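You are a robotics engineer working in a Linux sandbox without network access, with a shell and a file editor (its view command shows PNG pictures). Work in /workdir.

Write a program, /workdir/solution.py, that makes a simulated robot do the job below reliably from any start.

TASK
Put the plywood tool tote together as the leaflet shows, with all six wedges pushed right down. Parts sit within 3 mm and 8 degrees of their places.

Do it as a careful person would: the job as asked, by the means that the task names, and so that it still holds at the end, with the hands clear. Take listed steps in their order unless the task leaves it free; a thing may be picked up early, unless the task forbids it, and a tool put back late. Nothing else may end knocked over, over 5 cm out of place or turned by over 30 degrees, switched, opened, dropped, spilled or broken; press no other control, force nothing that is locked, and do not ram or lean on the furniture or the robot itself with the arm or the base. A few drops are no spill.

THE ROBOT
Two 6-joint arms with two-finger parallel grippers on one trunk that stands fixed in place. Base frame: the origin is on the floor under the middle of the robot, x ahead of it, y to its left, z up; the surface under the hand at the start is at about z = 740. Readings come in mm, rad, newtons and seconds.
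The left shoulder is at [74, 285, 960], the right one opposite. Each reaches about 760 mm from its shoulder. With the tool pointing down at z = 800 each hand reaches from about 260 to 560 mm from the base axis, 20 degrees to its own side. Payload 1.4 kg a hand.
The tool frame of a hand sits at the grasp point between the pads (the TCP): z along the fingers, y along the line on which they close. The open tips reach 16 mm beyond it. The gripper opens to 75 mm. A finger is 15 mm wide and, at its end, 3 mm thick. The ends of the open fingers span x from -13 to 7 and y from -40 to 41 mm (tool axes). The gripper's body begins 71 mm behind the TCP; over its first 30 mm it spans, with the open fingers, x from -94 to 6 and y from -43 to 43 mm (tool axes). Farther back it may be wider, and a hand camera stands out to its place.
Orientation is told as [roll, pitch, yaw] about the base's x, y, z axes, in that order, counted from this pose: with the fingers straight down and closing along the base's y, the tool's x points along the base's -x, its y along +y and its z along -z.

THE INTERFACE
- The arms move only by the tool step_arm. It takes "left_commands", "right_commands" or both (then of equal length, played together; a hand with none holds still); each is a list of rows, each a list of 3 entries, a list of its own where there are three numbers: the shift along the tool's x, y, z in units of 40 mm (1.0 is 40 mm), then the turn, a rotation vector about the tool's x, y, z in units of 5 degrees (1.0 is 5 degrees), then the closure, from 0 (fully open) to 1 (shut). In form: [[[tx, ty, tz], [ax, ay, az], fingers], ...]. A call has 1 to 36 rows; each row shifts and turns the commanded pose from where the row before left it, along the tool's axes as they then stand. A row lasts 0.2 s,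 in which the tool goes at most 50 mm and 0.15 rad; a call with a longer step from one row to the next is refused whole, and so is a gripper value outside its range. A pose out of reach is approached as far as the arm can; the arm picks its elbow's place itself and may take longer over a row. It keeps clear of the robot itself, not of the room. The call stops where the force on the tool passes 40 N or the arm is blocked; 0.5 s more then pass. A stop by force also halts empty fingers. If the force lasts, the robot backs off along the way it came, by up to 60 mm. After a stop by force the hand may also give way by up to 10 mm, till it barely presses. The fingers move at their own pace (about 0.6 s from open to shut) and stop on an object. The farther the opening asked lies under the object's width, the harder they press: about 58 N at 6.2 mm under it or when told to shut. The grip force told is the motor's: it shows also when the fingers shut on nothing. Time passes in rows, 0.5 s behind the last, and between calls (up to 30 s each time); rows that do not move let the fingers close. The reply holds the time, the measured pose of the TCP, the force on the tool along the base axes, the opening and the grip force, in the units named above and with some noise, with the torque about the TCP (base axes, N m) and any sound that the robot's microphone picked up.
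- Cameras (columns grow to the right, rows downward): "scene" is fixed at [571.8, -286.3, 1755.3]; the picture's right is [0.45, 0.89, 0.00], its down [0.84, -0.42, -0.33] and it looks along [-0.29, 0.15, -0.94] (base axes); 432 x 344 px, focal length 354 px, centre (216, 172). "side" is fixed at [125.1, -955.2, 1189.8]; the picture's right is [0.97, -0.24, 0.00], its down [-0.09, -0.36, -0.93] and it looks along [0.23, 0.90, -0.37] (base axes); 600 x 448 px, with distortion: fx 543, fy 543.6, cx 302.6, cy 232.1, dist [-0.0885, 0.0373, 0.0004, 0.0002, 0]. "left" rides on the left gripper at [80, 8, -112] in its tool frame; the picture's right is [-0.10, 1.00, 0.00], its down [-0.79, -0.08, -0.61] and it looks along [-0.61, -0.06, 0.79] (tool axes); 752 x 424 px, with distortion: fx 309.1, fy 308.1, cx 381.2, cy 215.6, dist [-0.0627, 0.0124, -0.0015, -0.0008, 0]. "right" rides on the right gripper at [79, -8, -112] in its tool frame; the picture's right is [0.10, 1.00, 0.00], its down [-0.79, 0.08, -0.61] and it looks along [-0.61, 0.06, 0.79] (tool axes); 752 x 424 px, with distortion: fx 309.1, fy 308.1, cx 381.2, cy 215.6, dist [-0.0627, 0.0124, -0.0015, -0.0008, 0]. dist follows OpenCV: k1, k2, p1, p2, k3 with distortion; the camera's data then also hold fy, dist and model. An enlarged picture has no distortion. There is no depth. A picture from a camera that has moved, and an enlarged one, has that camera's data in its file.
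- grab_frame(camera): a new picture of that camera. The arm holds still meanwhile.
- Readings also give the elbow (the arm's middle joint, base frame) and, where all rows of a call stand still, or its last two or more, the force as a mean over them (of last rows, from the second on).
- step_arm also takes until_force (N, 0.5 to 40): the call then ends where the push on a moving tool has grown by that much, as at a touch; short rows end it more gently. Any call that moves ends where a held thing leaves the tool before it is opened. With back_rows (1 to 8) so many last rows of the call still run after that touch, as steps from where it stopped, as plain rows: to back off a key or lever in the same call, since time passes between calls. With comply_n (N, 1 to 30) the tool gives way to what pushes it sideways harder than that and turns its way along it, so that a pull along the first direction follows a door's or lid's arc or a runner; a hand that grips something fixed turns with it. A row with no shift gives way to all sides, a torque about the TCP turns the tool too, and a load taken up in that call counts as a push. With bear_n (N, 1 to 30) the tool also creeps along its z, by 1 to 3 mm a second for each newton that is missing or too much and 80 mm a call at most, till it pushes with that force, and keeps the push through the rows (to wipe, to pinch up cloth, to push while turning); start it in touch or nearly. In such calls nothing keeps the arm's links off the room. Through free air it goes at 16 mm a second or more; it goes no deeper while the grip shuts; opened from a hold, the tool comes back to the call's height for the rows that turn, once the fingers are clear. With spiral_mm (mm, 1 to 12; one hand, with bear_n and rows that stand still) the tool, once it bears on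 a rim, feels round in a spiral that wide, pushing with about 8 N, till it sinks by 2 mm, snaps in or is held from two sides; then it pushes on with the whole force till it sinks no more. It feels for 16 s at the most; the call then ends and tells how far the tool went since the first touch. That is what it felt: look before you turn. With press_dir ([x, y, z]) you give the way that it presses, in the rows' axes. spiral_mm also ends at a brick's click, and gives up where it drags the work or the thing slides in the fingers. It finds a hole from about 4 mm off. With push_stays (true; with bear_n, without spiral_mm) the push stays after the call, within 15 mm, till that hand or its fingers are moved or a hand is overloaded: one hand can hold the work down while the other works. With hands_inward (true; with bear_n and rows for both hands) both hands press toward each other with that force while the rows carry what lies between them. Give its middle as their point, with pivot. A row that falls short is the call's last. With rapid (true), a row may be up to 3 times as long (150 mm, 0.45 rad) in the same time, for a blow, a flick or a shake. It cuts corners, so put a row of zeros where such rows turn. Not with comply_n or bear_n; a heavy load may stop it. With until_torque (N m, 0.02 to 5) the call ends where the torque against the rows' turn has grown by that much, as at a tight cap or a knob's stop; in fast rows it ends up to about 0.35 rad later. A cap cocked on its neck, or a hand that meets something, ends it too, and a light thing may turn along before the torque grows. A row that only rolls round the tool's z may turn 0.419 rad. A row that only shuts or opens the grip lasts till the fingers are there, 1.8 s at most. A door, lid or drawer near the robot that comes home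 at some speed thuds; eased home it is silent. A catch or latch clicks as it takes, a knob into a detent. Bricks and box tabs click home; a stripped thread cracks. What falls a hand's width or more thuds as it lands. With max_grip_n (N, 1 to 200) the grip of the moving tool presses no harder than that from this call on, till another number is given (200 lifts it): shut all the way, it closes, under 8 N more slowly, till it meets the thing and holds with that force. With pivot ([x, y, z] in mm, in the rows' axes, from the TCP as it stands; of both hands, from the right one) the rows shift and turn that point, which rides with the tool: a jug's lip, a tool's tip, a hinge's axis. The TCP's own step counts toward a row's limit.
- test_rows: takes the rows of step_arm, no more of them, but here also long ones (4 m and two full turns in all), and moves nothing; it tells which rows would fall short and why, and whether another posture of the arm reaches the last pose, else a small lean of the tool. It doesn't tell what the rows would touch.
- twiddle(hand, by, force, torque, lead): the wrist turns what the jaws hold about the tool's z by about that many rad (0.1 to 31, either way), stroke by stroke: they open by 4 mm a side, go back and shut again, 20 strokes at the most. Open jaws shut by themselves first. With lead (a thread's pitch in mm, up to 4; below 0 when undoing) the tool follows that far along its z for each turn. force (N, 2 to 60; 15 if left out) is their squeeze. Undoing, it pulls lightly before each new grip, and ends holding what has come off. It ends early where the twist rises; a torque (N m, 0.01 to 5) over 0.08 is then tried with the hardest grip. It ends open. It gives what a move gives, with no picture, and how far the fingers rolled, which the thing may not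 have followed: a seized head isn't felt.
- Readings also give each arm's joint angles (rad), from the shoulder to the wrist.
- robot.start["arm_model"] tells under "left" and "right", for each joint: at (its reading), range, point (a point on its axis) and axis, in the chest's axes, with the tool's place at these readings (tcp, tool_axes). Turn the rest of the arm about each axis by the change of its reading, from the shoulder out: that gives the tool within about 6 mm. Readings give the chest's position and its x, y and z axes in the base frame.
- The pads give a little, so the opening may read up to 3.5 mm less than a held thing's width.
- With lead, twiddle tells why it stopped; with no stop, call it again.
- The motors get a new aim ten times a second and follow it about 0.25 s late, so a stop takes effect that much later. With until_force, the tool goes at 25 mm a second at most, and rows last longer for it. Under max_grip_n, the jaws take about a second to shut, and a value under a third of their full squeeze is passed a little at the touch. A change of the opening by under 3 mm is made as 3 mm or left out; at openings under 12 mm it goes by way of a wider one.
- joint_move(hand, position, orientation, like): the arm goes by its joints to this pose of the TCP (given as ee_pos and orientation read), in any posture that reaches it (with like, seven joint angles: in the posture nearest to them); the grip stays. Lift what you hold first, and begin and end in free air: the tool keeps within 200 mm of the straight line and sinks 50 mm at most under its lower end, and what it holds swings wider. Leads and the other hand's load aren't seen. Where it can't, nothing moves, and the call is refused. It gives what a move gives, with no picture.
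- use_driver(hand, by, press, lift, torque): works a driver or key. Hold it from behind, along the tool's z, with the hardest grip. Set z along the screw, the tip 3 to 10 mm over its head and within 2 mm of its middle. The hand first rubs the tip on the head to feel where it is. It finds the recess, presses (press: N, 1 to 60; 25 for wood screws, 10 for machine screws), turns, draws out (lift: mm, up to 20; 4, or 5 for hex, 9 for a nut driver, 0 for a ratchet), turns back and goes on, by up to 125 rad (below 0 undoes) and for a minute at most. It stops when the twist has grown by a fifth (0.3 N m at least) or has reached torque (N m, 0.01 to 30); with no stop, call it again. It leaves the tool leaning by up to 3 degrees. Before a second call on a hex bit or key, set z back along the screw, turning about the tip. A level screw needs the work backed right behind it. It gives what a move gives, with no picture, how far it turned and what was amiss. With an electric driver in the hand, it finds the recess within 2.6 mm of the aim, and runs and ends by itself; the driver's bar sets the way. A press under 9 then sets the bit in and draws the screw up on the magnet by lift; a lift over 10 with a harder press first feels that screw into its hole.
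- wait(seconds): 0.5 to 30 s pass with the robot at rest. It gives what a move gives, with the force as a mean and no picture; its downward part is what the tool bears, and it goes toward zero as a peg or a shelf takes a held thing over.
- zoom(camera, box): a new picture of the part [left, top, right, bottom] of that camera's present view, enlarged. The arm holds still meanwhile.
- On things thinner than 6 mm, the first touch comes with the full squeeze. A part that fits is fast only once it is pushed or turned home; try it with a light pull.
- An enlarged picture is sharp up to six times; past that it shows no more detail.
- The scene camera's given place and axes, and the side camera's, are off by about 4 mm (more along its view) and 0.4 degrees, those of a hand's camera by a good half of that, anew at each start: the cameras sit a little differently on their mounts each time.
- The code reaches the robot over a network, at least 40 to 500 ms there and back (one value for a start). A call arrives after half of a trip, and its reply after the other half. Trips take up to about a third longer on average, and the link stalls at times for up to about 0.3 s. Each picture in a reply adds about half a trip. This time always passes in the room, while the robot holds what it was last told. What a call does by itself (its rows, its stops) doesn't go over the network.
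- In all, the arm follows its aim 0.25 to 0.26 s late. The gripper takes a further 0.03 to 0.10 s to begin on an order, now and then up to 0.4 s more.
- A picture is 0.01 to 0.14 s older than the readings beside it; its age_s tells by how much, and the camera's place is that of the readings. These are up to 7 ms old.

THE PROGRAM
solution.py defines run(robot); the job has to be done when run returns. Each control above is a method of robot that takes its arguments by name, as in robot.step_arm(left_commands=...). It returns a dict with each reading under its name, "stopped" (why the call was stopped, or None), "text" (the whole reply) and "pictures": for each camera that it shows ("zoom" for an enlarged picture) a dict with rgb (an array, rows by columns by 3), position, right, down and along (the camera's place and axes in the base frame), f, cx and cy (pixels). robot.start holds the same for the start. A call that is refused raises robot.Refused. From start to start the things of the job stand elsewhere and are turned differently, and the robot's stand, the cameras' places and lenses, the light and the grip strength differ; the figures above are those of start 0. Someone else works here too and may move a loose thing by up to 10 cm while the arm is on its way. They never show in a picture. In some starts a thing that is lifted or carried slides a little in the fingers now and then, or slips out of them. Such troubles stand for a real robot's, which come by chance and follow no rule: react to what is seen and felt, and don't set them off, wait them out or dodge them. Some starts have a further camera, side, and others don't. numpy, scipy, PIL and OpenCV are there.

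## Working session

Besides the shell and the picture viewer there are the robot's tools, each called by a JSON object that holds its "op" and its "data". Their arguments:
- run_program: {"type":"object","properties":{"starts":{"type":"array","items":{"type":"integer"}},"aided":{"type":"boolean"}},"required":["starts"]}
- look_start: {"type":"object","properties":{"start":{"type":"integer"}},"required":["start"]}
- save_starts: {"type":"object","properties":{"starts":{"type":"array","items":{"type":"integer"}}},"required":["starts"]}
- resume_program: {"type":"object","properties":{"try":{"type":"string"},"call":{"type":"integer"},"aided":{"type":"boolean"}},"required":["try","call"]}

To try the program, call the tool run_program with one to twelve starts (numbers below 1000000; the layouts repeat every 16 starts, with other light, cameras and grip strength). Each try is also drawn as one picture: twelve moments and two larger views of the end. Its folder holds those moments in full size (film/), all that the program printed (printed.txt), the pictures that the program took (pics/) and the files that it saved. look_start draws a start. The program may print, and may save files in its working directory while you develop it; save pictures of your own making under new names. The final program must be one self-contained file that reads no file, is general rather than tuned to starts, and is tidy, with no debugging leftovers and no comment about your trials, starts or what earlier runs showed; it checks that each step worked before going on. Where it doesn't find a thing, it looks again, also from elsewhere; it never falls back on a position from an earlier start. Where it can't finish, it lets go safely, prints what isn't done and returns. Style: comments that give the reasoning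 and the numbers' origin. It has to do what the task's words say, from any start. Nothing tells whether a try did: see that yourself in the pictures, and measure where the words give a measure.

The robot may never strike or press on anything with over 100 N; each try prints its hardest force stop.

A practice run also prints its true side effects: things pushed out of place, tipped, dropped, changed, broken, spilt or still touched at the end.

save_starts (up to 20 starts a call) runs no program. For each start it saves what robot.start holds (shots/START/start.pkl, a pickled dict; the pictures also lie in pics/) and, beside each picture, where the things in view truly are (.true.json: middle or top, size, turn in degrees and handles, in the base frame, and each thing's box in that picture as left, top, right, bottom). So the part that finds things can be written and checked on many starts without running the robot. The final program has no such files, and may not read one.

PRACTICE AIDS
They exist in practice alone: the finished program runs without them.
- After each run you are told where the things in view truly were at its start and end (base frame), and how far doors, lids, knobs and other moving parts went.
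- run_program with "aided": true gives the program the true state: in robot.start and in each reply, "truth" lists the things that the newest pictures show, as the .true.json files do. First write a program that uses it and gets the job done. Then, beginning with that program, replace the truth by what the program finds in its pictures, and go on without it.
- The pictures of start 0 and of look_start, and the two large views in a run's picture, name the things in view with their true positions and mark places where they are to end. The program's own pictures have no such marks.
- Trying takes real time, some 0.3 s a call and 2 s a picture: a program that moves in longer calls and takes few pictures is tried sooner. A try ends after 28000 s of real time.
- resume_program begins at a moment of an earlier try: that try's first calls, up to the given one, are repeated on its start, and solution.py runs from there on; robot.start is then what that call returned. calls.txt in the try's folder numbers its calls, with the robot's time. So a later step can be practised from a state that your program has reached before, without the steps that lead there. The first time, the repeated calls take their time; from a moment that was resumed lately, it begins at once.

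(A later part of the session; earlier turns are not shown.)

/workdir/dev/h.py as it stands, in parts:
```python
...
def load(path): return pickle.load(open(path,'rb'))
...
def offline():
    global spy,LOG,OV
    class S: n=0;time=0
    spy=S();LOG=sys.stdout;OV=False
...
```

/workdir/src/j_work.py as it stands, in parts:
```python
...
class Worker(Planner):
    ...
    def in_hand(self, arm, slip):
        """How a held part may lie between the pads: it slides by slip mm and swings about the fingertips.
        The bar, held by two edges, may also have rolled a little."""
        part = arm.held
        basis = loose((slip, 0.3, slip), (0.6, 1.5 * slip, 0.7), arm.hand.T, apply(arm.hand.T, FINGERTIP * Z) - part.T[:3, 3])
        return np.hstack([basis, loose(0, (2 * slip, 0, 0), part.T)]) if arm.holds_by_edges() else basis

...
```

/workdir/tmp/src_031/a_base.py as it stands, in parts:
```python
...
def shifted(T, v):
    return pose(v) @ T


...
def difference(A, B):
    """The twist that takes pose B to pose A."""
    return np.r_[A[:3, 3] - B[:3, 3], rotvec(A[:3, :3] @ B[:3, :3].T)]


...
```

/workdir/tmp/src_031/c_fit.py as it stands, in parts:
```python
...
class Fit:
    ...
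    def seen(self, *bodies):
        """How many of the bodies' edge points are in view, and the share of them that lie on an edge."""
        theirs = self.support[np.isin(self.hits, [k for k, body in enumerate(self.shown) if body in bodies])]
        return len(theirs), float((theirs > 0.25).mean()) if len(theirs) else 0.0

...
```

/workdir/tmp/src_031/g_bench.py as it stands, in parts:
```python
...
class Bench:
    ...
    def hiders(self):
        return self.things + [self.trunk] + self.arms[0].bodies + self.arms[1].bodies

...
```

View /workdir/runs/033_start18/o0449_6.jpg

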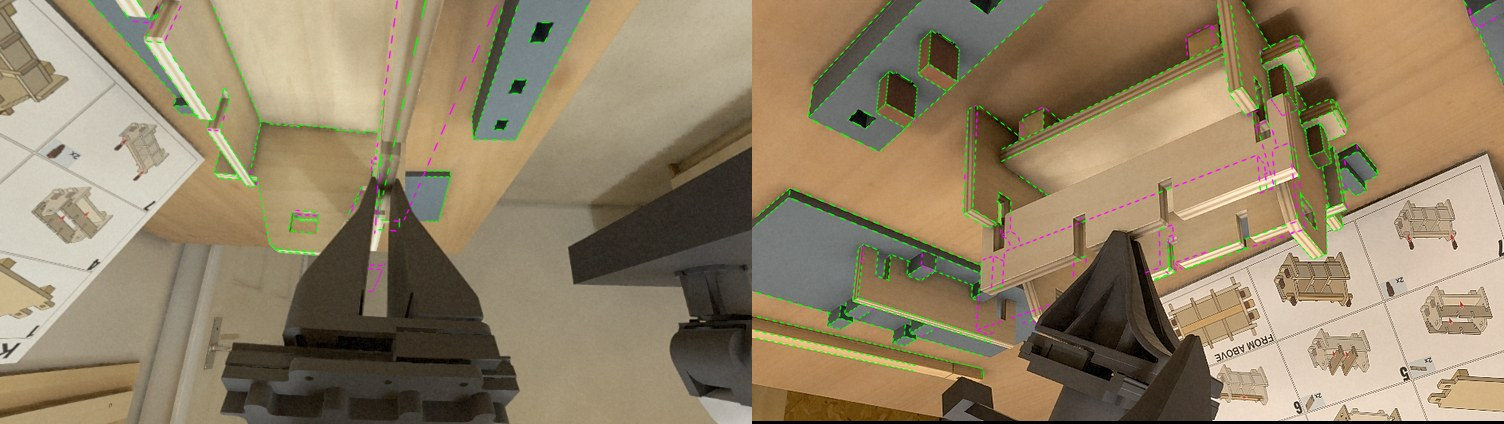

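View /workdir/runs/033_start18/o0441_2.jpg

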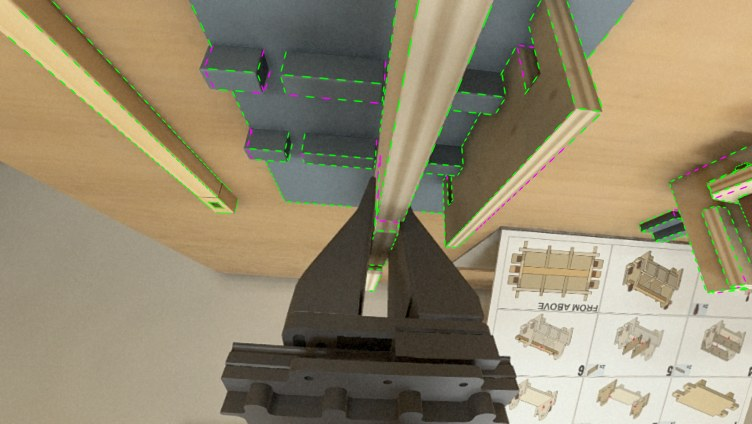

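View /workdir/runs/033_start18/o0444_4.jpg

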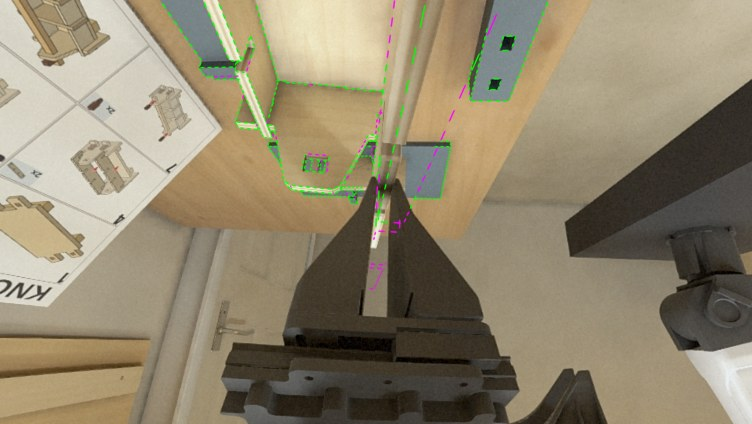

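```bash
cd /workdir; cat src/c_fit.py; cat dev/lib.py
```

```text
# ---------------------------------------------------------------------------
# Fitting the models' edges to pictures
# ---------------------------------------------------------------------------

class Picture:
    """A picture and the body of the camera that took it; without rgb, one that is only thought of."""

    def __init__(self, data, camera):
        self.camera, self.rgb = camera, data.get("rgb")
        self.f = np.array([data["f"], data.get("fy") or data["f"]], float)
        # The given centre counts from the picture's corner, arrays from the first pixel's middle.
        self.centre = np.array([data["cx"], data["cy"]], float) - 0.5
        self.dist = np.array(data["dist"], float) if data.get("dist") is not None else np.zeros(5)
        self.size = np.array(data["size"] if self.rgb is None else self.rgb.shape[1::-1])
        if self.rgb is not None:
            # Logarithms make an edge in shadow as strong as one in the light. Shadows
            # hardly change the two colour ratios, so these count for more.
            r, g, b = cv2.split(np.log(cv2.GaussianBlur(self.rgb.astype(np.float32), (0, 0), 0.7) + 25))
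            self.tones = cv2.merge([(r + g + b) / 3, 1.2 * (r - b), 1.2 * (r - g)])

    def project(self, points):
        """Pixels and depths of points of the base frame."""
        local = apply(inv(self.camera.T), points)
        depth = local[..., 2]
        xy = np.clip(local[..., :2] / np.maximum(depth, 1.0)[..., None], -2, 2)
        x, y = xy[..., 0], xy[..., 1]
        k1, k2, p1, p2, k3 = self.dist
        r2 = x * x + y * y
        radial = 1 + r2 * (k1 + r2 * (k2 + r2 * k3))
        bent = np.stack([x * radial + 2 * p1 * x * y + p2 * (r2 + 2 * x * x),
                         y * radial + p1 * (r2 + 2 * y * y) + 2 * p2 * x * y], -1)
        return bent * self.f + self.centre, depth

    def within(self, pixels, depth, border=2):
        return (depth > 25) & (pixels > border).all(-1) & (pixels < self.size - 1 - border).all(-1)

    def rays(self, pixels):
        """Directions, in the base frame, of pixels (n, 2)."""
        K = np.array([[self.f[0], 0, self.centre[0]], [0, self.f[1], self.centre[1]], [0, 0, 1]])
        xy = cv2.undistortPoints(np.asarray(pixels, float).reshape(-1, 1, 2), K, self.dist)[:, 0]
        return np.c_[xy, np.ones(len(xy))] @ self.camera.T[:3, :3].T

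    def sample(self, image, pixels):
        pixels = pixels.astype(np.float32)
        return cv2.remap(image, pixels[..., 0], pixels[..., 1], cv2.INTER_LINEAR, borderMode=cv2.BORDER_REPLICATE)


def lens_of(data):
    return {**{key: data.get(key) for key in ("f", "fy", "cx", "cy", "dist")}, "size": data["rgb"].shape[1::-1]}


def unhidden(eye, points, bodies):
    """Which points none of the bodies hides from the eye."""
    seen = np.ones(len(points), bool)
    rays = points - eye
    lengths = norm(rays, axis=1)
    for body in bodies:
        T = body.T
        middle = apply(T, body.shape.middle) - eye
        nearest = rays * (np.clip(rays @ middle / lengths ** 2, 0, 1))[:, None]
        near = seen & (norm(nearest - middle, axis=1) < body.shape.radius + body.margin + 1)
        if near.any():
            back = inv(T)
            seen[near] = ~body.shape.hides(apply(back, eye), apply(back, points[near]), body.margin)
    return seen


def loose(shift, degrees, axes=None, pivot=(0, 0, 0)):
    """How far a pose may be off (one sigma), as columns of twists. The numbers
    hold along and about the given axes; the turns go round pivot, which is
    told from the body's origin in base axes."""
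    axes = np.eye(3) if axes is None else axes[:3, :3]
    shift, turn = np.broadcast_to(shift, 3), np.broadcast_to(degrees, 3) * DEG
    columns = [np.r_[axes[:, i] * shift[i], 0, 0, 0] for i in range(3) if shift[i]]
    columns += [turn[i] * np.r_[cross(np.asarray(pivot, float), axes[:, i]), axes[:, i]] for i in range(3) if turn[i]]
    return np.array(columns).T


def on_table(shift, degrees):
    return loose((shift, shift, 0), (0, 0, degrees))


class Fit:
    """Moves the free bodies (a dict of body: twists from loose()) till the edges
    of the shown bodies lie on edges in the pictures. Ply layers and shadows give
    false edges, so each model point keeps several candidates, and many poses
    are tried before the best few are polished."""

    PEAKS = 6           # candidate edges kept for a model point
    CLUTTER = 0.25      # strength that explains a point no better than chance
    WEIGHT = 0.25       # neighbouring points share their errors, so each counts a quarter

    def __init__(self, pictures, shown, hiding, free, tries=3):
        self.pictures, self.shown, self.hiding = pictures, shown, hiding
        self.free = sorted(free, key=lambda b: sum(b.rides_on(other) for other in free))
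        self.basis = [free[b] for b in self.free]
        self.before = [(b.local, b.T[:3, :3]) for b in self.free]
        ends = np.cumsum([0] + [b.shape[1] for b in self.basis])
        self.spans = [slice(a, b) for a, b in zip(ends, ends[1:])]
        self.size = ends[-1]
        self.random = np.random.default_rng(0)
        if tries:
            self._solve(tries)

    def undo(self):
        for body, (local, _) in zip(self.free, self.before):
            body.local = local

    def _place(self, z):
        self.undo()
        for body, basis, span in zip(self.free, self.basis, self.spans):
            body.T = twisted(body.T, basis @ z[span])

    def _points(self, picture):
        """Visible edge points: pixels, normals, lengths, errors (px, half of one being noise), derivatives, owners, places."""
        camera = picture.camera.T
        eye = camera[:3, 3]
        rows, owners = [], []
        for k, body in enumerate(self.shown):
            T, e = body.T, body.shape.edge
            to_eye = apply(inv(T), eye) - e[:, :3]
            n1, n2 = e[:, 6:9], e[:, 9:12]
            f1, f2 = (to_eye * n1).sum(1, keepdims=True), (to_eye * n2).sum(1, keepdims=True)
            # A rounded edge shows where the line of sight grazes it.
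            grazing = np.abs(f2) * n1 + np.abs(f1) * n2
            inset = e[:, 13:] * (grazing / norm(grazing, axis=1, keepdims=True) - n1 - n2)
            facing = np.maximum(f1, f2)[:, 0] > 0.03 * norm(to_eye, axis=1)
            # Real edges are some 0.2 mm vague; where a rounded one parts two faces in view, the light decides its place.
            vague = 0.2 + 0.4 * e[:, 13:] * (np.minimum(f1, f2) > 0)
            row = [apply(T, e[:, :3] + inset), e[:, 3:6] @ T[:3, :3].T * e[:, 12:13], apply(T, e[:, :3]), vague]
            rows.append(np.hstack(row)[facing])
            owners.append(np.full(facing.sum(), k))
        rows, owners = np.vstack(rows), np.concatenate(owners)
        pixels, depth = picture.project(rows[:, :3])
        span = picture.project(rows[:, :3] + rows[:, 3:6] / 2)[0] - picture.project(rows[:, :3] - rows[:, 3:6] / 2)[0]
        keep = picture.within(pixels, depth) & (norm(span, axis=1) > 1.0)
        keep[keep] = unhidden(eye, rows[keep, 6:9], self.hiding)
        points, owners, pixels, depth, span = rows[keep, :3], owners[keep], pixels[keep], depth[keep], span[keep]
        normal = span[:, ::-1] * (-1, 1) / norm(span, axis=1)[:, None]
        slope = np.stack([((picture.project(points + 0.1 * a)[0] - pixels) * normal).sum(1) * 10 for a in (X, Y, Z)], 1)
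        J = np.zeros((len(points), self.size))
        for body, basis, columns in zip(self.free, self.basis, self.spans):
            sign = np.array([b.rides_on(body) for b in self.shown], float)[owners] - picture.camera.rides_on(body)
            J[:, columns] = sign[:, None] * np.hstack([slope, cross(points - body.T[:3, 3], slope)]) @ basis
        return pixels, normal, span, np.hypot(0.5, rows[keep, 9] * picture.f[0] / depth), J, owners, points

    def _peaks(self, picture, pixels, normal, span, reach):
        """The strongest edges across each model point: offsets in pixels and strengths from 0 to 1."""
        most = int(min(max(reach.max(), self.PEAKS), 120)) + 2
        offsets = np.arange(-most - 1, most + 2)
        line = pixels[:, None] + offsets[None, :, None] * normal[:, None]
        profile = sum(picture.sample(picture.tones, line + t * span[:, None]) for t in (-0.32, -0.16, 0, 0.16, 0.32)) / 5
        step = norm(profile[:, 2:] - profile[:, :-2], axis=2)
        left, here, right = step[:, :-2], step[:, 1:-1], step[:, 2:]
        offsets = offsets[2:-2]
        peak = (here > left) & (here >= right) & (np.abs(offsets) <= reach[:, None])
        strength = np.where(peak, here ** 2 / (here ** 2 + 0.07 ** 2), 0)
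        best = np.argsort(-strength * (1 - 0.3 * np.abs(offsets) / reach[:, None]), axis=1)[:, :self.PEAKS]
        place = offsets + 0.5 * (right - left) / np.maximum(2 * here - left - right, 1e-6)
        return np.take_along_axis(place, best, 1), np.take_along_axis(strength, best, 1)

    def _measure(self, z, spread):
        """Looks for edges round the pose z, as far as a covariance of z says they may be."""
        self._place(z)
        found = []
        for picture in self.pictures:
            pixels, normal, span, fine, J, owners, points = self._points(picture)
            if len(pixels):
                doubt = np.sqrt(((J @ spread) * J).sum(1))
                place, strength = self._peaks(picture, pixels, normal, span, 3 * doubt + 4 * fine + 1)
                found.append((place + (J @ z)[:, None], strength, J, fine, doubt, owners, points))
        if not found:
            return False
        self.place, self.strength, self.J, self.fine, self.doubt, self.owners, self.points = map(np.concatenate, zip(*found))
        return True

    def _match(self, zs, width, rows=slice(None)):
        miss = (self.place[rows][None] - (zs @ self.J[rows].T)[..., None]).astype(np.float32)
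        like = self.strength[rows].astype(np.float32) * np.exp(-0.5 * (miss / width[rows, None].astype(np.float32)) ** 2)
        return miss, like

    def _score(self, zs, width, rows=slice(None), stride=1):
        like = self._match(zs, width, rows)[1].max(2)
        return self.WEIGHT * stride * np.log1p(like / self.CLUTTER).sum(1) - 0.5 * (zs ** 2).sum(1)

    def _descend(self, zs, width, steps):
        for _ in range(steps):
            miss, like = self._match(zs, width)
            total = like.sum(2) + self.CLUTTER
            weight = self.WEIGHT * (1 - self.CLUTTER / total) / width ** 2
            pull = self.WEIGHT * (like * miss).sum(2) / total / width ** 2
            H = (self.J.T * weight[:, None]) @ self.J + np.eye(self.size)
            zs = zs + np.linalg.solve(H, (pull @ self.J - zs)[..., None])[..., 0]
        return zs, H

    def _search(self, z, spread, count, keep):
        """The best distinct poses near z, from count random ones."""
        zs = z + self.random.standard_normal((count, self.size)) @ np.linalg.cholesky(spread).T * 1.2
        zs[0] = z
        stride = max(1, len(self.J) // 250)
        scores = self._score(zs, np.hypot(self.fine, 0.35 * self.doubt), slice(None, None, stride), stride)
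        scores[0] = np.inf
        zs = zs[np.argsort(-scores)]
        for share, survivors in ((0.35, 24), (0.17, 16), (0.08, 10), (0.03, 8)):
            width = np.hypot(self.fine, share * self.doubt)
            zs = self._descend(zs[:survivors], width, 3)[0]
            zs = zs[np.argsort(-self._score(zs, width))]
            moved = zs @ self.J.T / width
            zs = zs[[k for k in range(len(zs)) if all(np.abs(moved[k] - m).mean() > 0.3 for m in moved[:k])]]
        return zs[:keep]

    def _solve(self, tries):
        self.z, self.spread = np.zeros(self.size), np.eye(self.size)
        self.score, self.support, self.hits = 0.0, np.zeros(0), np.zeros(0, int)
        if not self._measure(self.z, self.spread):
            return
        first = np.linalg.inv((self.J.T / np.hypot(2 * self.fine, 0.2 * self.doubt) ** 2) @ self.J * 8 / len(self.J)
                              + np.eye(self.size))
        results = []
        for z in self._search(self.z, self.spread, 400, tries):
            if self._measure(z, first):
                z = self._search(z, first, 60, 1)[0]
                if self._measure(z, 1e-6 * first):
                    zs, H = self._descend(z[None], self.fine, 4)
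                    like = self._match(zs, 1.5 * self.fine)[1][0].max(1)
                    results.append((self._score(zs, self.fine)[0], zs[0], np.linalg.inv(H[0]), like, self.owners))
        if results:
            self.score, self.z, self.spread, self.support, self.hits = max(results, key=lambda r: r[0])
        self._place(self.z)

    def foreseen(self):
        """The covariance that the pictures would give if half of the edges in view were found."""
        H = np.eye(self.size)
        for picture in self.pictures:
            fine, J = self._points(picture)[3:5]
            H += 0.5 * self.WEIGHT * (J.T / fine ** 2) @ J
        return np.linalg.inv(H)

    def doubt_between(self, body, other, points, spread):
        """Covariances (n, 3, 3) of the body's place against the other's, at each of the points."""
        J = np.zeros((len(points), self.size, 3))
        for free, basis, columns in zip(self.free, self.basis, self.spans):
            moves = basis[:3].T + cross(basis[3:].T[None], (points - free.T[:3, 3])[:, None])
            J[:, columns] = (body.rides_on(free) - other.rides_on(free)) * moves
        return J.transpose(0, 2, 1) @ spread @ J

    def seen(self, *bodies):
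        """How many of the bodies' edge points are in view, and the share of them that lie on an edge."""
        theirs = self.support[np.isin(self.hits, [k for k, body in enumerate(self.shown) if body in bodies])]
        return len(theirs), float((theirs > 0.25).mean()) if len(theirs) else 0.0

    def agrees(self, bodies, least, share):
        count, found = self.seen(*bodies)
        return count >= least and found >= share


import glob,os,sys,pickle,time
_ns=globals()
for _f in sorted(glob.glob('/workdir/src/*.py')):
    exec(compile(open(_f).read(),_f,'exec'),_ns)
np.set_printoptions(precision=2,suppress=True,linewidth=200)
from PIL import Image
def cam_T(p):
    U,_,V=np.linalg.svd(np.array([p['right'],p['down'],p['along']]).T)
    return pose(p['position'],U@V)
def read_T(r,side): return pose(r[side+'_ee_pos'],Rotation.from_euler('xyz',r[side+'_orientation']).as_matrix()@TOOL_DOWN)
def overlay(fit,k=0,s=1.0,gamma=.75):
    pic=fit.pictures[k]
    im=cv2.resize((255*(pic.rgb/255.)**gamma).astype(np.uint8),None,fx=s,fy=s,interpolation=cv2.INTER_CUBIC)
    pixels,normal,span,fine,J,owners,points=fit._points(pic)
    if len(pixels):
        pl,st=fit._peaks(pic,pixels,normal,span,3*fine+1)
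        ok=(st*np.exp(-.5*(pl/1.5/fine[:,None])**2)).max(1)>.25
        for p,d,o in zip(pixels,span,ok):
            a=((p-d*.25+.5)*s-.5)*16;b=((p+d*.25+.5)*s-.5)*16
            cv2.line(im,tuple(int(v) for v in a),tuple(int(v) for v in b),(0,255,0) if o else (255,0,255),1,cv2.LINE_AA,4)
    return im
def sheet(ims,out,cols=2):
    h=max(i.shape[0] for i in ims);w=max(i.shape[1] for i in ims);rows=(len(ims)+cols-1)//cols
    M=np.zeros((h*rows,w*cols,3),np.uint8)
    for k,i in enumerate(ims): M[k//cols*h:k//cols*h+i.shape[0],k%cols*w:k%cols*w+i.shape[1]]=i
    Image.fromarray(M).save(out)
def truth_T(t):
    c=np.array(t['centre']);y=t['yaw']*DEG;n=t['name']
    if n=='handle bar': return flat_pose(*c,y)
    if n=='wedge':
        if t['tilt']<10: return flat_pose(c[0],c[1],c[2]-2.5,y)
        return None
    if 'holder' in n: y+=np.pi/2
    return flat_pose(c[0],c[1],t['foot_top_z'][0],y)
SH={'tote floor':FLOOR,'handle bar':BAR,'tote end':END,'tote side':SIDE,'tote divider':DIVIDER,'wedge':WEDGE,'wedge block':BLOCK}
def truth_bodies(s):
    sys.path.insert(0,'/workdir');import json
    T={}
    for f in sorted(glob.glob(f'/workdir/shots/{s%16}/pics/*.true.json')):
        for t in json.load(open(f))['things']: T[(t['name'],tuple(t['centre']))]=t
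    out=[]
    for t in T.values():
        if t['name'] in SH and truth_T(t) is not None:
            b=Body(t['name'],SH[t['name']],truth_T(t));out.append(b)
            if t['name']=='tote side': out.append(Body('holder',HOLDER,shifted(b.T,-9*Z)))
            if t['name']=='handle bar': out.append(Body('rest',REST,shifted(b.T,-27*Z)))
    return out
```

```bash
cd /workdir; cat src/f_find.py; W=200 ./lg 033_start18 548 | grep -v "in hand" | head -50
```

```text
# ---------------------------------------------------------------------------
# Finding things whose place is not known
# ---------------------------------------------------------------------------

GRID = 3.0          # mm between the places tried
TURNS = 12          # directions into which edges are sorted


def edge_maps(picture, xs, ys, z):
    """How much each grid point of the level plane z looks like an edge, for each direction of its normal."""
    points = np.stack(list(np.meshgrid(xs, ys, indexing="ij")) + [np.full((len(xs), len(ys)), z)], -1)
    pixels, depth = picture.project(points)
    shown = picture.within(pixels, depth, 3)
    cell = GRID * picture.f[0] / np.median(depth[shown]) if shown.any() else 1.0
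    flat = picture.sample(cv2.GaussianBlur(picture.tones, (0, 0), max(0.3 * cell, 0.1)), pixels)
    gx, gy = np.gradient(flat, axis=(0, 1))
    xx, xy, yy = (gx * gx).sum(2), (gx * gy).sum(2), (gy * gy).sum(2)
    maps = []
    for angle in np.arange(TURNS) * np.pi / TURNS:
        c, s = np.cos(angle), np.sin(angle)
        across = c * c * xx + 2 * c * s * xy + s * s * yy
        like = (across / (across + 0.04 ** 2) * (across / (xx + yy + 1e-9)) ** 4 * shown).astype(np.float32)
        like = cv2.dilate(like, np.ones((3, 3), np.uint8))
        # An edge counts for less where there are many, as on the leaflet.
        maps.append(np.round(100 * (like - cv2.blur(like, (13, 13)))).astype(np.int16))
    return maps


def likely_places(picture, members, area, turns, keep=4):
    """The best poses on the table, within area (x0, x1, y0, y1) and between two turns, for shapes at poses relative to one another."""
    bodies = [Body("", shape, T) for shape, T in members]
    rows = []
    for body in bodies:
        T, e = body.T, body.shape.edge
        e = np.hstack([apply(T, e[:, :3])] + [e[:, k:k + 3] @ T[:3, :3].T for k in (3, 6, 9)])
        rows.append(e[(np.abs(e[:, 5]) < 0.01) & (np.maximum(e[:, 8], e[:, 11]) > 0.4)])
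    rows = np.vstack(rows)
    rows = rows[unhidden(3000 * Z, rows[:, :3], bodies)]
    levels, counts = np.unique(rows[:, 2].round(), return_counts=True)
    levels = levels[counts >= 0.04 * len(rows)]
    rows = rows[np.isin(rows[:, 2].round(), levels)]
    rows = rows[np.random.default_rng(0).permutation(len(rows))[:110]]
    rim = int(norm(rows[:, :2], axis=1).max() / GRID) + 2
    xs, ys = (np.arange(a - rim * GRID, b + rim * GRID, GRID) for a, b in (area[:2], area[2:]))
    maps = {z: edge_maps(picture, xs, ys, TABLE + z) for z in levels}
    nx, ny = len(xs) - 2 * rim, len(ys) - 2 * rim
    best, best_yaw = np.full((nx, ny), -10 ** 4, np.int16), np.zeros((nx, ny))
    for yaw in np.arange(*turns, 2 * GRID / (rim * GRID)):
        R = rot(Z * yaw)
        cells = np.round(rows[:, :3] @ R[:2].T / GRID).astype(int) + rim
        bins = np.round((np.arctan2(rows[:, 4], rows[:, 3]) + yaw + np.pi / 2) / np.pi * TURNS).astype(int) % TURNS
        total = np.zeros((nx, ny), np.int16)
        for (i, j), k, z in zip(cells, bins, rows[:, 2].round()):
            total += maps[z][k][i:i + nx, j:j + ny]
        best_yaw[total > best] = yaw
        best = np.maximum(best, total)
    places = []
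    for _ in range(keep):
        i, j = np.unravel_index(best.argmax(), best.shape)
        places.append(flat_pose(xs[i + rim], ys[j + rim], TABLE, best_yaw[i, j]))
        best[max(i - 3, 0):i + 4, max(j - 3, 0):j + 4] = -10 ** 4
    return places


def redness(picture):
    """From -1 to 1: how far each pixel has the wedges' reddish brown rather than the table's tan."""
    r, g, b = cv2.split(np.log(cv2.GaussianBlur(picture.rgb.astype(np.float32), (0, 0), 1.0) + 6))
    # Light and shade move a colour along one line of these two ratios; the wedges lie 0.12 to 0.22 off it.
    off = (r - g) - 0.5 * (g - b)
    return np.clip((off - picture.camera.tan - 0.08) / 0.04, -1, 1)


def usual_tan(picture):
    r, g, b = cv2.split(np.log(cv2.GaussianBlur(picture.rgb.astype(np.float32), (0, 0), 1.0) + 6))
    return np.median(((r - g) - 0.5 * (g - b))[(r - g > 0.15) & (g - b > 0.15)])


def silhouette(picture, T, scale=1.0):
    """A wedge at T as a small mask, with the pixel of its upper left corner."""
    hulls = [picture.project(apply(T, solid))[0] * scale for solid in WEDGE.solids]
    corner = np.vstack(hulls).min(0).astype(int)
    mask = np.zeros(np.minimum(np.vstack(hulls).max(0).astype(int) - corner + 2, 2000)[::-1], np.uint8)
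    for hull in hulls:
        cv2.fillConvexPoly(mask, cv2.convexHull(((hull - corner) * 16).astype(np.int32)), 1, shift=4)
    return mask, corner


def covered(picture, poses):
    """Which pixels wedges at these poses cover."""
    mask = np.zeros(picture.size[::-1], np.uint8)
    for T in poses:
        for solid in WEDGE.solids:
            pixels, depth = picture.project(apply(T, solid))
            if depth.min() > 25:
                cv2.fillConvexPoly(mask, cv2.convexHull((pixels * 16).astype(np.int32)), 1, shift=4)
    return mask


def on_ray(picture, pixel, z):
    eye, ray = picture.camera.T[:3, 3], picture.rays([pixel])[0]
    return eye + ray * (z - eye[2]) / min(ray[2], -1e-3)


# How a loose part can stand or lie on a level: the turn, and the height of its frame.
WEDGE_LIES = [(np.eye(3), SHANK), (rot(Y * np.pi / 2), 6.0), (rot(X * np.pi / 2), 8.0)]
LIES = {BAR: [(np.eye(3), 8.0), (rot(X * np.pi / 2), 10.0)],
        **{panel: [(np.eye(3), 0.0), (rot(X * np.pi / 2), 4.5)] for panel in (END, SIDE, DIVIDER)}}


def wedge_guesses(picture, evidence, pixel, level):
    """For each way to lie on the level, the two poses near the pixel that cover most of the evidence."""
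    scale = min(1.0, 1.5 * norm(on_ray(picture, pixel, level) - picture.camera.T[:3, 3]) / picture.f[0])
    reach = 70
    corner = (np.asarray(pixel) * scale).astype(int) - reach
    patch = cv2.warpAffine(cv2.GaussianBlur(evidence, (0, 0), 0.4 / scale),
                           np.array([[scale, 0, -corner[0]], [0, scale, -corner[1]]]), (2 * reach, 2 * reach))
    guesses = []
    for k, (R, height) in list(enumerate(WEDGE_LIES))[int(level > TABLE):]:     # one that fell there won't stand
        rated = []
        for yaw in np.arange(0, 360 if k else 180, 10) * DEG:
            mask, at = silhouette(picture, pose(on_ray(picture, pixel, level + height), rot(Z * yaw) @ R), scale)
            if max(mask.shape) < 2 * reach:
                _, gain, _, place = cv2.minMaxLoc(cv2.matchTemplate(patch, mask.astype(np.float32), cv2.TM_CCORR))
                origin = on_ray(picture, pixel + (corner + place - at) / scale, level + height)
                rated.append((gain, yaw, pose(origin, rot(Z * yaw) @ R)))
        rated.sort(key=lambda r: -r[0])
        others = [r for r in rated if abs(np.sin((r[1] - rated[0][1]) / (2 if k else 1))) > 0.4]
        guesses += [r[2] for r in rated[:1] + others[:1]]
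    return guesses


def leaflet_edge(picture, near, hiders):
    """The pose of the leaflet's lower edge: the line behind the point near where white paper begins."""
    rgb = cv2.blur(picture.rgb.astype(np.float32), (2, 2)) + 6
    paper = (np.log(rgb[..., 0] / rgb[..., 2]) < 0.3) * np.clip(rgb.min(2) / np.percentile(rgb.min(2), 97), 0, 1)
    along, back = np.meshgrid(np.arange(-520, 521, 8.0), np.arange(0, 330, 3.0))
    best = (0, None)
    for yaw in np.arange(-24, 25, 1.5) * DEG:
        frame = flat_pose(near[0], near[1], TABLE, yaw)
        points = apply(frame, np.stack([back, along, 0 * back], -1))
        pixels, depth = picture.project(points)
        seen = picture.within(pixels, depth) & unhidden(picture.camera.T[:3, 3], points.reshape(-1, 3), hiders).reshape(back.shape)
        white = picture.sample(paper.astype(np.float32), pixels) * seen
        # Paper behind the line and none before it, over the leaflet's 420 mm.
        step = cv2.filter2D(white, -1, np.outer([-1] * 6 + [0] + [1, 1, 1, 0.5, 0.3, 0.2], np.ones(53)), borderType=cv2.BORDER_CONSTANT)
        i, j = np.unravel_index(step.argmax(), step.shape)
        best = max(best, (step[i, j] / 212, frame @ pose((back[i, j], along[i, j], 0))), key=lambda b: b[0])
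    return best[1] if best[0] > 0.15 else None




def table_side(picture, near, start, hiders):
    """How far the table is seen to go on beyond y = start, away from the robot's middle: up to the
    first line along x at which the tone changes, or at which the picture shows no more of it."""
    ys = start + np.sign(start) * np.arange(0, 400, 8.0)
    points = np.array([[(x, y, TABLE) for x in near + np.arange(20, 400, 10)] for y in ys])
    pixels, depth = picture.project(points)
    seen = picture.within(pixels, depth) & unhidden(picture.camera.T[:3, 3], points.reshape(-1, 3), hiders).reshape(depth.shape)
    tones = picture.sample(picture.tones, pixels)
    for k in range(2, len(ys)):
        both = seen[k] & seen[k - 2]
        if both.sum() < 6 or np.median(norm(tones[k, both] - tones[k - 2, both], axis=1)) > 0.08:
            break
    return ys[k - 2]


[ 548 914.2] at [76.6 42.2] [[0.8, 1.9, 0.0], [-2.1, -3.4, 0.0]] [ 0.4 -9.5 -1.4]
[ 548 914.2] TROUBLE the right hand can't reach [454. 47. 851.]
[ 548 914.2] CHECKPOINT 548 cpu 132
[ 553 931.0] TROUBLE the right hand hasn't got to its aim
[ 553 931.0] CHECKPOINT 553 cpu 133
[ 555 933.1] TROUBLE the right hand hasn't got to its aim
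[ 555 933.1] CHECKPOINT 555 cpu 133
[ 557 935.2] TROUBLE the right hand hasn't got to its aim
[ 558 937.4] !! stopped: stopped in row 8 (right hand): the held thing left the tool; the commanded pose is now the measured one
[ 558 937.4] !! heard: thud
[ 559 938.3] !! heard: thud, thud
[ 559 938.3] TROUBLE stopped in row 8 (right hand): the held thing left the tool; the commanded pose is now the measured one
```

```bash
cd /workdir/dev; cat > t40.py <<'E'
from h import *
import h;h.offline()
import sys
for f in sys.argv[1:]:
    job,pics,free,tries,k=load(f)
    arm=[a for a in job.arms if a.held][0];part=arm.held
    base=inv(arm.grasp["T"])
    res=[];t0=time.time()
    for dx,dz in itertools.product((-24,-12,0,12,24),(-12,0,12,24)):
        part.local=shifted(base,(dx,0,dz))
        fit=Fit(pics,[part],job.hiders(),{part:job.in_hand(arm,4)},3)
        res.append((round(fit.score,1),fit.seen(part),(dx,dz),(difference(part.local,base)/SHIFT_TURN).round(1)))
    res.sort(key=lambda r:-r[0])
    print(f,len(pics),time.time()-t0)
    for r in res[:4]: print('  ',r)
E
python t40.py ../runs/033_start18/f0441_2.pkl ../runs/033_start18/f0444_3.pkl ../runs/033_start18/f0449_6.pkl ../runs/033_start18/f0459_9.pkl ../runs/033_start18/f0521*.pkl
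```

```text
../runs/033_start18/f0441_2.pkl 1 0.535487174987793
   (np.float64(24.8), (78, 0.8974358974358975), (0, 0), array([-1.6,  0. ,  0. , -0.1,  0.1,  0. ]))
   (np.float64(24.0), (85, 0.8470588235294118), (-12, 0), array([-10.1,  -0.1,   4.5,  -0.2,   0. ,   0.1]))
   (np.float64(22.3), (82, 0.8170731707317073), (-12, 12), array([-14.2,   0.1,   8.1,  -0.1,   0.6,  -0.1]))
   (np.float64(21.2), (78, 0.8589743589743589), (0, -12), array([ 3.5, -0.1, -4.1, -0.3, -0.3,  0.2]))
../runs/033_start18/f0444_3.pkl 1 0.5541849136352539
   (np.float64(17.2), (69, 0.8115942028985508), (12, 24), array([17.4,  0.3, 27.4, -0.1,  1.4,  0.3]))
   (np.float64(17.1), (71, 0.6901408450704225), (24, 24), array([24.5,  0.4, 23.1, -0.1,  0.5,  0.5]))
   (np.float64(14.4), (78, 0.7435897435897436), (24, 12), array([26.7, -1. , 19.4,  0.8,  0.9, -0.2]))
   (np.float64(13.5), (68, 0.7941176470588235), (0, 24), array([ 7.6,  0.3, 32.4, -0.2,  1.5,  0.3]))
../runs/033_start18/f0449_6.pkl 2 1.3467354774475098
   (np.float64(74.1), (257, 0.9105058365758755), (12, 24), array([16.7,  0.8, 29.3, -0.4,  1.1,  0.4]))
   (np.float64(72.3), (258, 0.9186046511627907), (24, 24), array([16.7,  0.8, 29.3, -0.4,  1.1,  0.4]))
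   (np.float64(65.9), (257, 0.9027237354085603), (0, 24), array([16.7,  0.8, 29.3, -0.4,  1.1,  0.4]))
   (np.float64(49.4), (256, 0.62109375), (24, 12), array([26.3,  0.8, 23.5, -0.5,  1.1,  0.3]))
../runs/033_start18/f0459_9.pkl 2 1.3149354457855225
   (np.float64(64.4), (240, 0.8541666666666666), (12, 24), array([16.2,  0.1, 27.8,  0.1,  0.9,  0.2]))
   (np.float64(62.5), (240, 0.85), (24, 24), array([16.2,  0.2, 27.8,  0.1,  0.9,  0.2]))
   (np.float64(57.3), (240, 0.8625), (12, 12), array([16.2,  0.1, 27.8,  0.1,  0.9,  0.2]))
   (np.float64(51.8), (247, 0.6842105263157895), (0, 24), array([ 8.4,  0.1, 32.5,  0.1,  0.9,  0.1]))
../runs/033_start18/f0521_8.pkl 2 1.3158247470855713
   (np.float64(62.6), (238, 0.8445378151260504), (12, 24), array([16.9, -0.1, 25.1,  0.1,  3.2,  0.2]))
   (np.float64(59.2), (239, 0.8410041841004184), (24, 24), array([16.9, -0.1, 25. ,  0.2,  3.2,  0.2]))
   (np.float64(55.3), (237, 0.8396624472573839), (12, 12), array([16.9, -0.1, 25. ,  0.2,  3.2,  0.1]))
   (np.float64(50.7), (235, 0.7319148936170212), (0, 24), array([14.2, -0. , 26.7,  0.1,  3.2,  0.2]))
```

```bash
cd /workdir/runs; for d in 02[2-9]* 03*; do echo "== $d $(tail -1 $d/log.txt | cut -c1-30) takes $(grep -c ' gap ' $d/log.txt)"; grep -h -e "left the tool" -e "slipped" -e thud -e LOST -e FOUND -e DRAG $d/log.txt | cut -c1-140 | head -6; done; ls 033_start18 | grep -v -e '^[ofp]0' -e ck_; cat 033_start18/printed.txt | head -20
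```

```text
== 022_start2 [ 393  705.2] CHECKPOINT 393 c takes 7
== 022_start3 [  56   74.5] CHECKPOINT 56 cp takes 0
== 022_start5 [ 305  470.1] CHECKPOINT 305 c takes 4
== 022_start7 [ 277  426.9] CHECKPOINT 277 c takes 5
== 023_start2 [ 270  483.1] CHECKPOINT 270 c takes 3
== 023_start3 [ 124  163.0] CHECKPOINT 124 c takes 3
[  76   97.8]   !! stopped: stopped in row 8 (left hand): the held thing left the tool; the commanded pose is now the measured one
[  77   98.8] TROUBLE stopped in row 8 (left hand): the held thing left the tool; the commanded pose is now the measured one
== 023_start5 [ 695  994.4] CHECKPOINT 695 c takes 14
== 023_start7 [ 109  192.0] CHECKPOINT 109 c takes 2
== 024_start2 [ 188  369.3] RES 2 1.6 from 2 takes 0
== 025_start2 [ 113  221.5] RES 1.2 1.6 [-0. takes 0
== 026_start2 [ 152  286.5] RES 3 1.0 [ 0.5  takes 0
== 027_start0 [ 365  617.3] CHECKPOINT 365 c takes 9
== 027_start2 [ 570  989.0] CHECKPOINT 570 c takes 14
== 027_start3 [ 585  895.0] CHECKPOINT 585 c takes 15
== 027_start7 [ 823 1246.7] CHECKPOINT 823 c takes 13
== 028_start0  takes 0
== 029_start0 [  24   31.6] {'stopped': None takes 0
== 030_start0 [ 310  501.6] CHECKPOINT 310 c takes 7
== 030_start2 [ 288  519.0] CHECKPOINT 288 c takes 9
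== 030_start4 [ 222  420.6] CHECKPOINT 222 c takes 8
[ 220  418.6]   !!  heard: thud
== 030_start7 [ 587  887.8] CHECKPOINT 587 c takes 14
== 031_start0 [ 539  931.7]    left at [2.1] takes 12
== 031_start13 [ 781 1135.6]   fit 0781_8 r 0 takes 19
[ 100  132.8] DRAG [-2. 76.] 2 right floor 0.3
[ 351  523.8] LOST wedge [ 370. -238.  768.]
[ 353  523.8] FOUND wedge [ 437. -209.  746.] [-1.  0.  0.]
== 031_start2 [ 506  909.2] TROUBLE the hold takes 12
== 031_start4 [ 876 1613.0]   fit 0876_4 r 0 takes 19
== 032_start0  takes 0
== 033_start16 [ 752 1080.2] TROUBLE the left takes 18
== 033_start18 [ 559  938.3] TROUBLE stopped  takes 12
[ 558  937.4]   !! stopped: stopped in row 8 (right hand): the held thing left the tool; the commanded pose is now the measured one
[ 558  937.4]   !!  heard: thud
[ 559  938.3]   !!  heard: thud, thud
[ 559  938.3] TROUBLE stopped in row 8 (right hand): the held thing left the tool; the commanded pose is now the measured one
== 033_start24 [ 420  586.1] TROUBLE no hand  takes 10
== 033_start30 [ 125  175.9] TROUBLE the righ takes 2
calls.pkl
calls.txt
end_563.pkl
film
film.png
log.txt
pics
printed.txt
solution.py
Hitch: the side doesn't go in.
Hitch: the right hand can't reach [454.  47. 851.].
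Hitch: the right hand hasn't got to its aim.
Hitch: the right hand hasn't got to its aim.
Hitch: the right hand hasn't got to its aim.
Hitch: stopped in row 8 (right hand): the held thing left the tool; the commanded pose is now the measured one.
Not done: side, divider, divider, bar, wedge, wedge.
```

```bash
cd /workdir/dev; cat > t41.py <<'E'
from h import *
import sys
c=load(f'/workdir/runs/{sys.argv[1]}/calls.pkl');side=sys.argv[4]
for n,name,a,r in c:
    if int(sys.argv[2])<=n<=int(sys.argv[3]):
        print(n,name,{k:(len(v) if 'comm' in k else v) for k,v in a.items()},r.get('time'),r.get(side+'_ee_pos'),r.get(side+'_finger_gap'),r.get(side+'_gripper_force'),r.get(side+'_wrist_force'),r.get('stopped'))
E
python t41.py 033_start18 437 446 right
```

```text
437 step_arm {'right_commands': 12} 710.3 [509.2, -315.9, 783.9] 24.4 0.0 [0.7, -0.1, -0.9] None
438 grab_frame {'camera': 'right'} None None None None None None
439 step_arm {'right_commands': 1} 711.9 [509.2, -315.9, 783.8] 8.4 54.7 [-0.3, -0.1, -0.5] None
440 step_arm {'right_commands': 7} 714.1 [508.8, -315.4, 810.8] 8.4 54.8 [-1.2, -0.6, -1.3] None
441 grab_frame {'camera': 'right'} None None None None None None
442 step_arm {'left_commands': 16} 718.7 [509.1, -315.3, 811.2] 8.4 55.4 [0.6, -1.2, -0.9] None
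443 step_arm {'right_commands': 17} 723.1 [451.9, 45.9, 952.1] 7.8 54.5 [0.5, 0.3, 1.4] None
444 grab_frame {'camera': 'right'} None None None None None None
445 step_arm {'right_commands': 3} 725.1 [455.0, 51.0, 894.1] 7.8 54.9 [-1.3, -1.0, -0.9] None
446 step_arm {'left_commands': 8} 728.1 [454.9, 51.0, 893.8] 7.8 54.9 [0.2, 0.0, -0.2] None
```

```bash
cd /workdir/dev; cat > t42.py <<'E'
import re,glob,numpy as np
for f in sorted(glob.glob('/workdir/runs/02[3-9]*/log.txt')+glob.glob('/workdir/runs/03*/log.txt')):
    prev=None;kind='';k=0;done=False
    for l in open(f):
        if '=====' in l: kind=l.split('=====')[1].split()[0];prev=None;k=0;done=False
        m=re.search(r'\[\s*(\d+).*in hand \[(.*?)\].*\((\d+), ([\d.]+)',l)
        if m:
            v=np.array(m[2].split(),float);k+=1
            if prev is not None and (np.linalg.norm((v-prev)[:3])>3.5 or np.abs(v-prev)[3:].max()>6 or (float(m[4])<.5 and int(m[3])>15)) and k<=3 and not done:
                print(f.split('/')[-2],m[1],kind,k,prev,v,m[3],m[4][:4]);done=True
            prev=v
E
python t42.py; W=200 ../lg 023_start3 60 | head -20
```

```text
027_start0 214 end 3 [-2.4  0.1  0.5 -0.4  0.5  0.4] [ -7.2   0.2 -12.7  -0.2  -0.4   0.1] 242 0.50
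027_start7 79 end 3 [-4.1 -0.4  5.2 -0.1 -0.8 -0.5] [-0.5 -0.4 -0.1  0.5 -0.3  0.3] 198 0.85
031_start13 83 rest 2 [-1.4  0.1 -1.3 -0.4 -0.5 -0.3] [-1.8  0.1 -8.3  0.1  0.7 -0.6] 125 0.88
031_start2 198 end 3 [-3.6 -0.3  3.8 -0.2 -0.7 -0.8] [-0.5 -0.1 -1.4  0.4 -0.6 -0.2] 221 0.82
033_start18 444 side 2 [ 0.2  0.1  1.   0.2  0.  -0.1] [ 0.3  0.2  0.6 -1.1 -0.6  0.5] 81 0.44
033_start24 184 wedge 2 [ 0.8  0.1  1.2 -0.1 -0.1  0.3] [ 5.7  0.1 -6.5 -0.  -4.   0.2] 58 1.0
[ 62 75.8] in hand [-0.8 0.2 -1. 0.1 0.3 0.2] (104, 1.0)
[ 63 78.1] way block left 0.0 ask 0.0
[ 65 78.1] in hand [-0.6 0.2 -0.9 0.1 -0.1 0.1] (104, 0.99)
[ 65 78.1] at [38.6] [[3.3, 0.3, 0.0]] [-0.1 0.7 0.3]
[ 67 81.5] in hand [-0.6 0.2 -0.9 0.1 -0.2 0.1] (54, 1.0)
[ 67 81.5] at [26.7] [[1.5, -0.4, 0.0]] [ 0.1 -0. 0.1]
[ 71 88.9] in hand [-0.6 0.1 -0.9 -0. -0.2 0.1] (54, 1.0)
[ 71 88.9] at [26.8] [[-0.4, 0.7, 0.0]] [ 0.2 -0.1 0.2]
[ 73 92.1] in hand [-0.6 0.1 -0.9 -0.1 -0.2 -0. ] (54, 1.0)
[ 73 92.1] at [20.9] [[0.5, 2.4, 0.0]] [-0.6 -0.3 0.3]
[ 75 94.8] in hand [-0.6 0.1 -0.9 -0.1 -0.3 0.1] (54, 1.0)
[ 75 94.8] at [27.2] [[0.6, 0.5, 0.0]] [-0. -0.1 0.3]
[ 76 97.8] !! stopped: stopped in row 8 (left hand): the held thing left the tool; the commanded pose is now the measured one
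[ 77 98.8] TROUBLE stopped in row 8 (left hand): the held thing left the tool; the commanded pose is now the measured one
[ 77 98.8] CHECKPOINT 77 cpu 13
[ 92 118.9] CHECKPOINT 92 cpu 14
[ 92 118.9] ===== block [69. 0. 28.] part [265. 214. 761.] left 0.8 left 0.0 ask 0.0 lean 5 w 12.0
[ 99 131.9] take miss 0.41 [ 0.25 0.44 1.02 -0.13 0.18 -0.31]
[ 100 133.5] gap 10.8
[ 102 135.7] in hand [ 0.1 0.1 1. -0.3 0.3 -0. ] (48, 1.0)
```

```bash
cd /workdir; ./sl 033_start30 | cut -c1-220; cd dev; python t41.py 033_start30 70 82 right | cut -c1-330
```

```text
[ 19 21.1] ===== block [367. 138. 768.] part [372. 176. 761.] left 0.9 left 0.0 ask 0.0 lean 5 w 16.0 [42.4][27.7][14.9][-0.5] left[-0.3] (39, 0.97)
[ 46 54.8] ===== table [ 467. -568. 748.] part [409. 16. 748.] right 2.2 left 0 ask 0.0 lean 20 w 12.0 [25.5][2.5] left[2.] (65, 0.96)
[ 70 91.3] ===== block [358. 1. 768.] part [ 467. -567. 748.] right 6.7 left 10.4 ask 2.5 lean 40 w 12.0 
[ 76 103.6] !! stopped: stopped in row 5 (right hand): the arm was blocked; the commanded pose is now the measured one 
[ 77 104.4] TROUBLE stopped in row 5 (right hand): the arm was blocked; the commanded pose is now the measured one 
[ 86 114.9] ===== block [357. 0. 768.] part [ 469. -566. 748.] right 9.2 left 10.4 ask 2.5 lean 40 w 12.0 
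[ 88 123.0] TROUBLE the right hand hasn't got to its aim 
[ 95 127.8] ===== block [357. -0. 768.] part [ 469. -566. 748.] right 11.7 left 10.4 ask 2.5 lean 40 w 12.0 
[ 97 135.9] TROUBLE the right hand hasn't got to its aim 
[ 105 141.6] ===== block [357. -0. 768.] part [ 469. -566. 748.] right 14.2 left 13.4 ask 3.1 lean 42 w 12.0 
[ 107 149.7] TROUBLE the right hand hasn't got to its aim 
[ 114 154.5] ===== block [357. -0. 768.] part [ 469. -566. 748.] right 16.6 left 10.4 ask 2.5 lean 40 w 12.0 
[ 116 162.7] TROUBLE the right hand hasn't got to its aim 
[ 123 167.6] ===== block [357. -0. 768.] part [ 469. -566. 748.] right 19.1 left 13.4 ask 3.1 lean 42 w 12.0 
[ 125 175.9] TROUBLE the right hand hasn't got to its aim 

70 zoom {'camera': 'right', 'box': [191, 41, 586, 264]} None None None None None None
71 step_arm {'right_commands': 33} 99.5 [431.5, -601.3, 790.3] 27.7 0.1 [0.0, 1.8, 0.7] None
72 grab_frame {'camera': 'right'} None None None None None None
73 zoom {'camera': 'right', 'box': [240, 68, 515, 223]} None None None None None None
74 step_arm {'right_commands': 6} 101.8 [451.1, -588.1, 778.3] 27.7 0.1 [0.7, -0.8, -1.2] None
75 zoom {'camera': 'right', 'box': [234, 75, 542, 249]} None None None None None None
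76 step_arm {'right_commands': 10} 103.6 [462.0, -581.5, 774.0] 27.7 0.1 [-0.6, 2.0, 0.1] stopped in row 5 (right hand): the arm was blocked; the commanded pose is now the measured one
77 joint_move {'hand': 'right', 'position': [462.0, -581.5000000000002, 774.0000000000001], 'orientation': [-0.10600000000000082, -0.8899999999999998, 0.8780000000000008], 'like': [-0.822, 1.037, 0.0, 1.218, 0.88, 0.675, -1.646]} 104.4 [462.3, -581.4, 774.1] 27.7 0.0 [0.6, -0.9, -0.6] None
78 step_arm {'right_commands': 6} 106.2 [433.6, -598.9, 793.1] 27.7 0.1 [0.0, 0.7, -1.5] None
79 step_arm {'left_commands': 14} 109.7 [433.7, -599.3, 793.4] 27.7 0.1 [-0.4, 0.7, -0.7] None
80 step_arm {'right_commands': 23} 114.9 [17.5, -465.2, 1045.9] 27.7 0.1 [0.7, -0.5, 1.2] None
81 grab_frame {'camera': 'scene'} None None None None None None
82 zoom {'camera': 'scene', 'box': [133, 124, 265, 229]} None None None None None None
```

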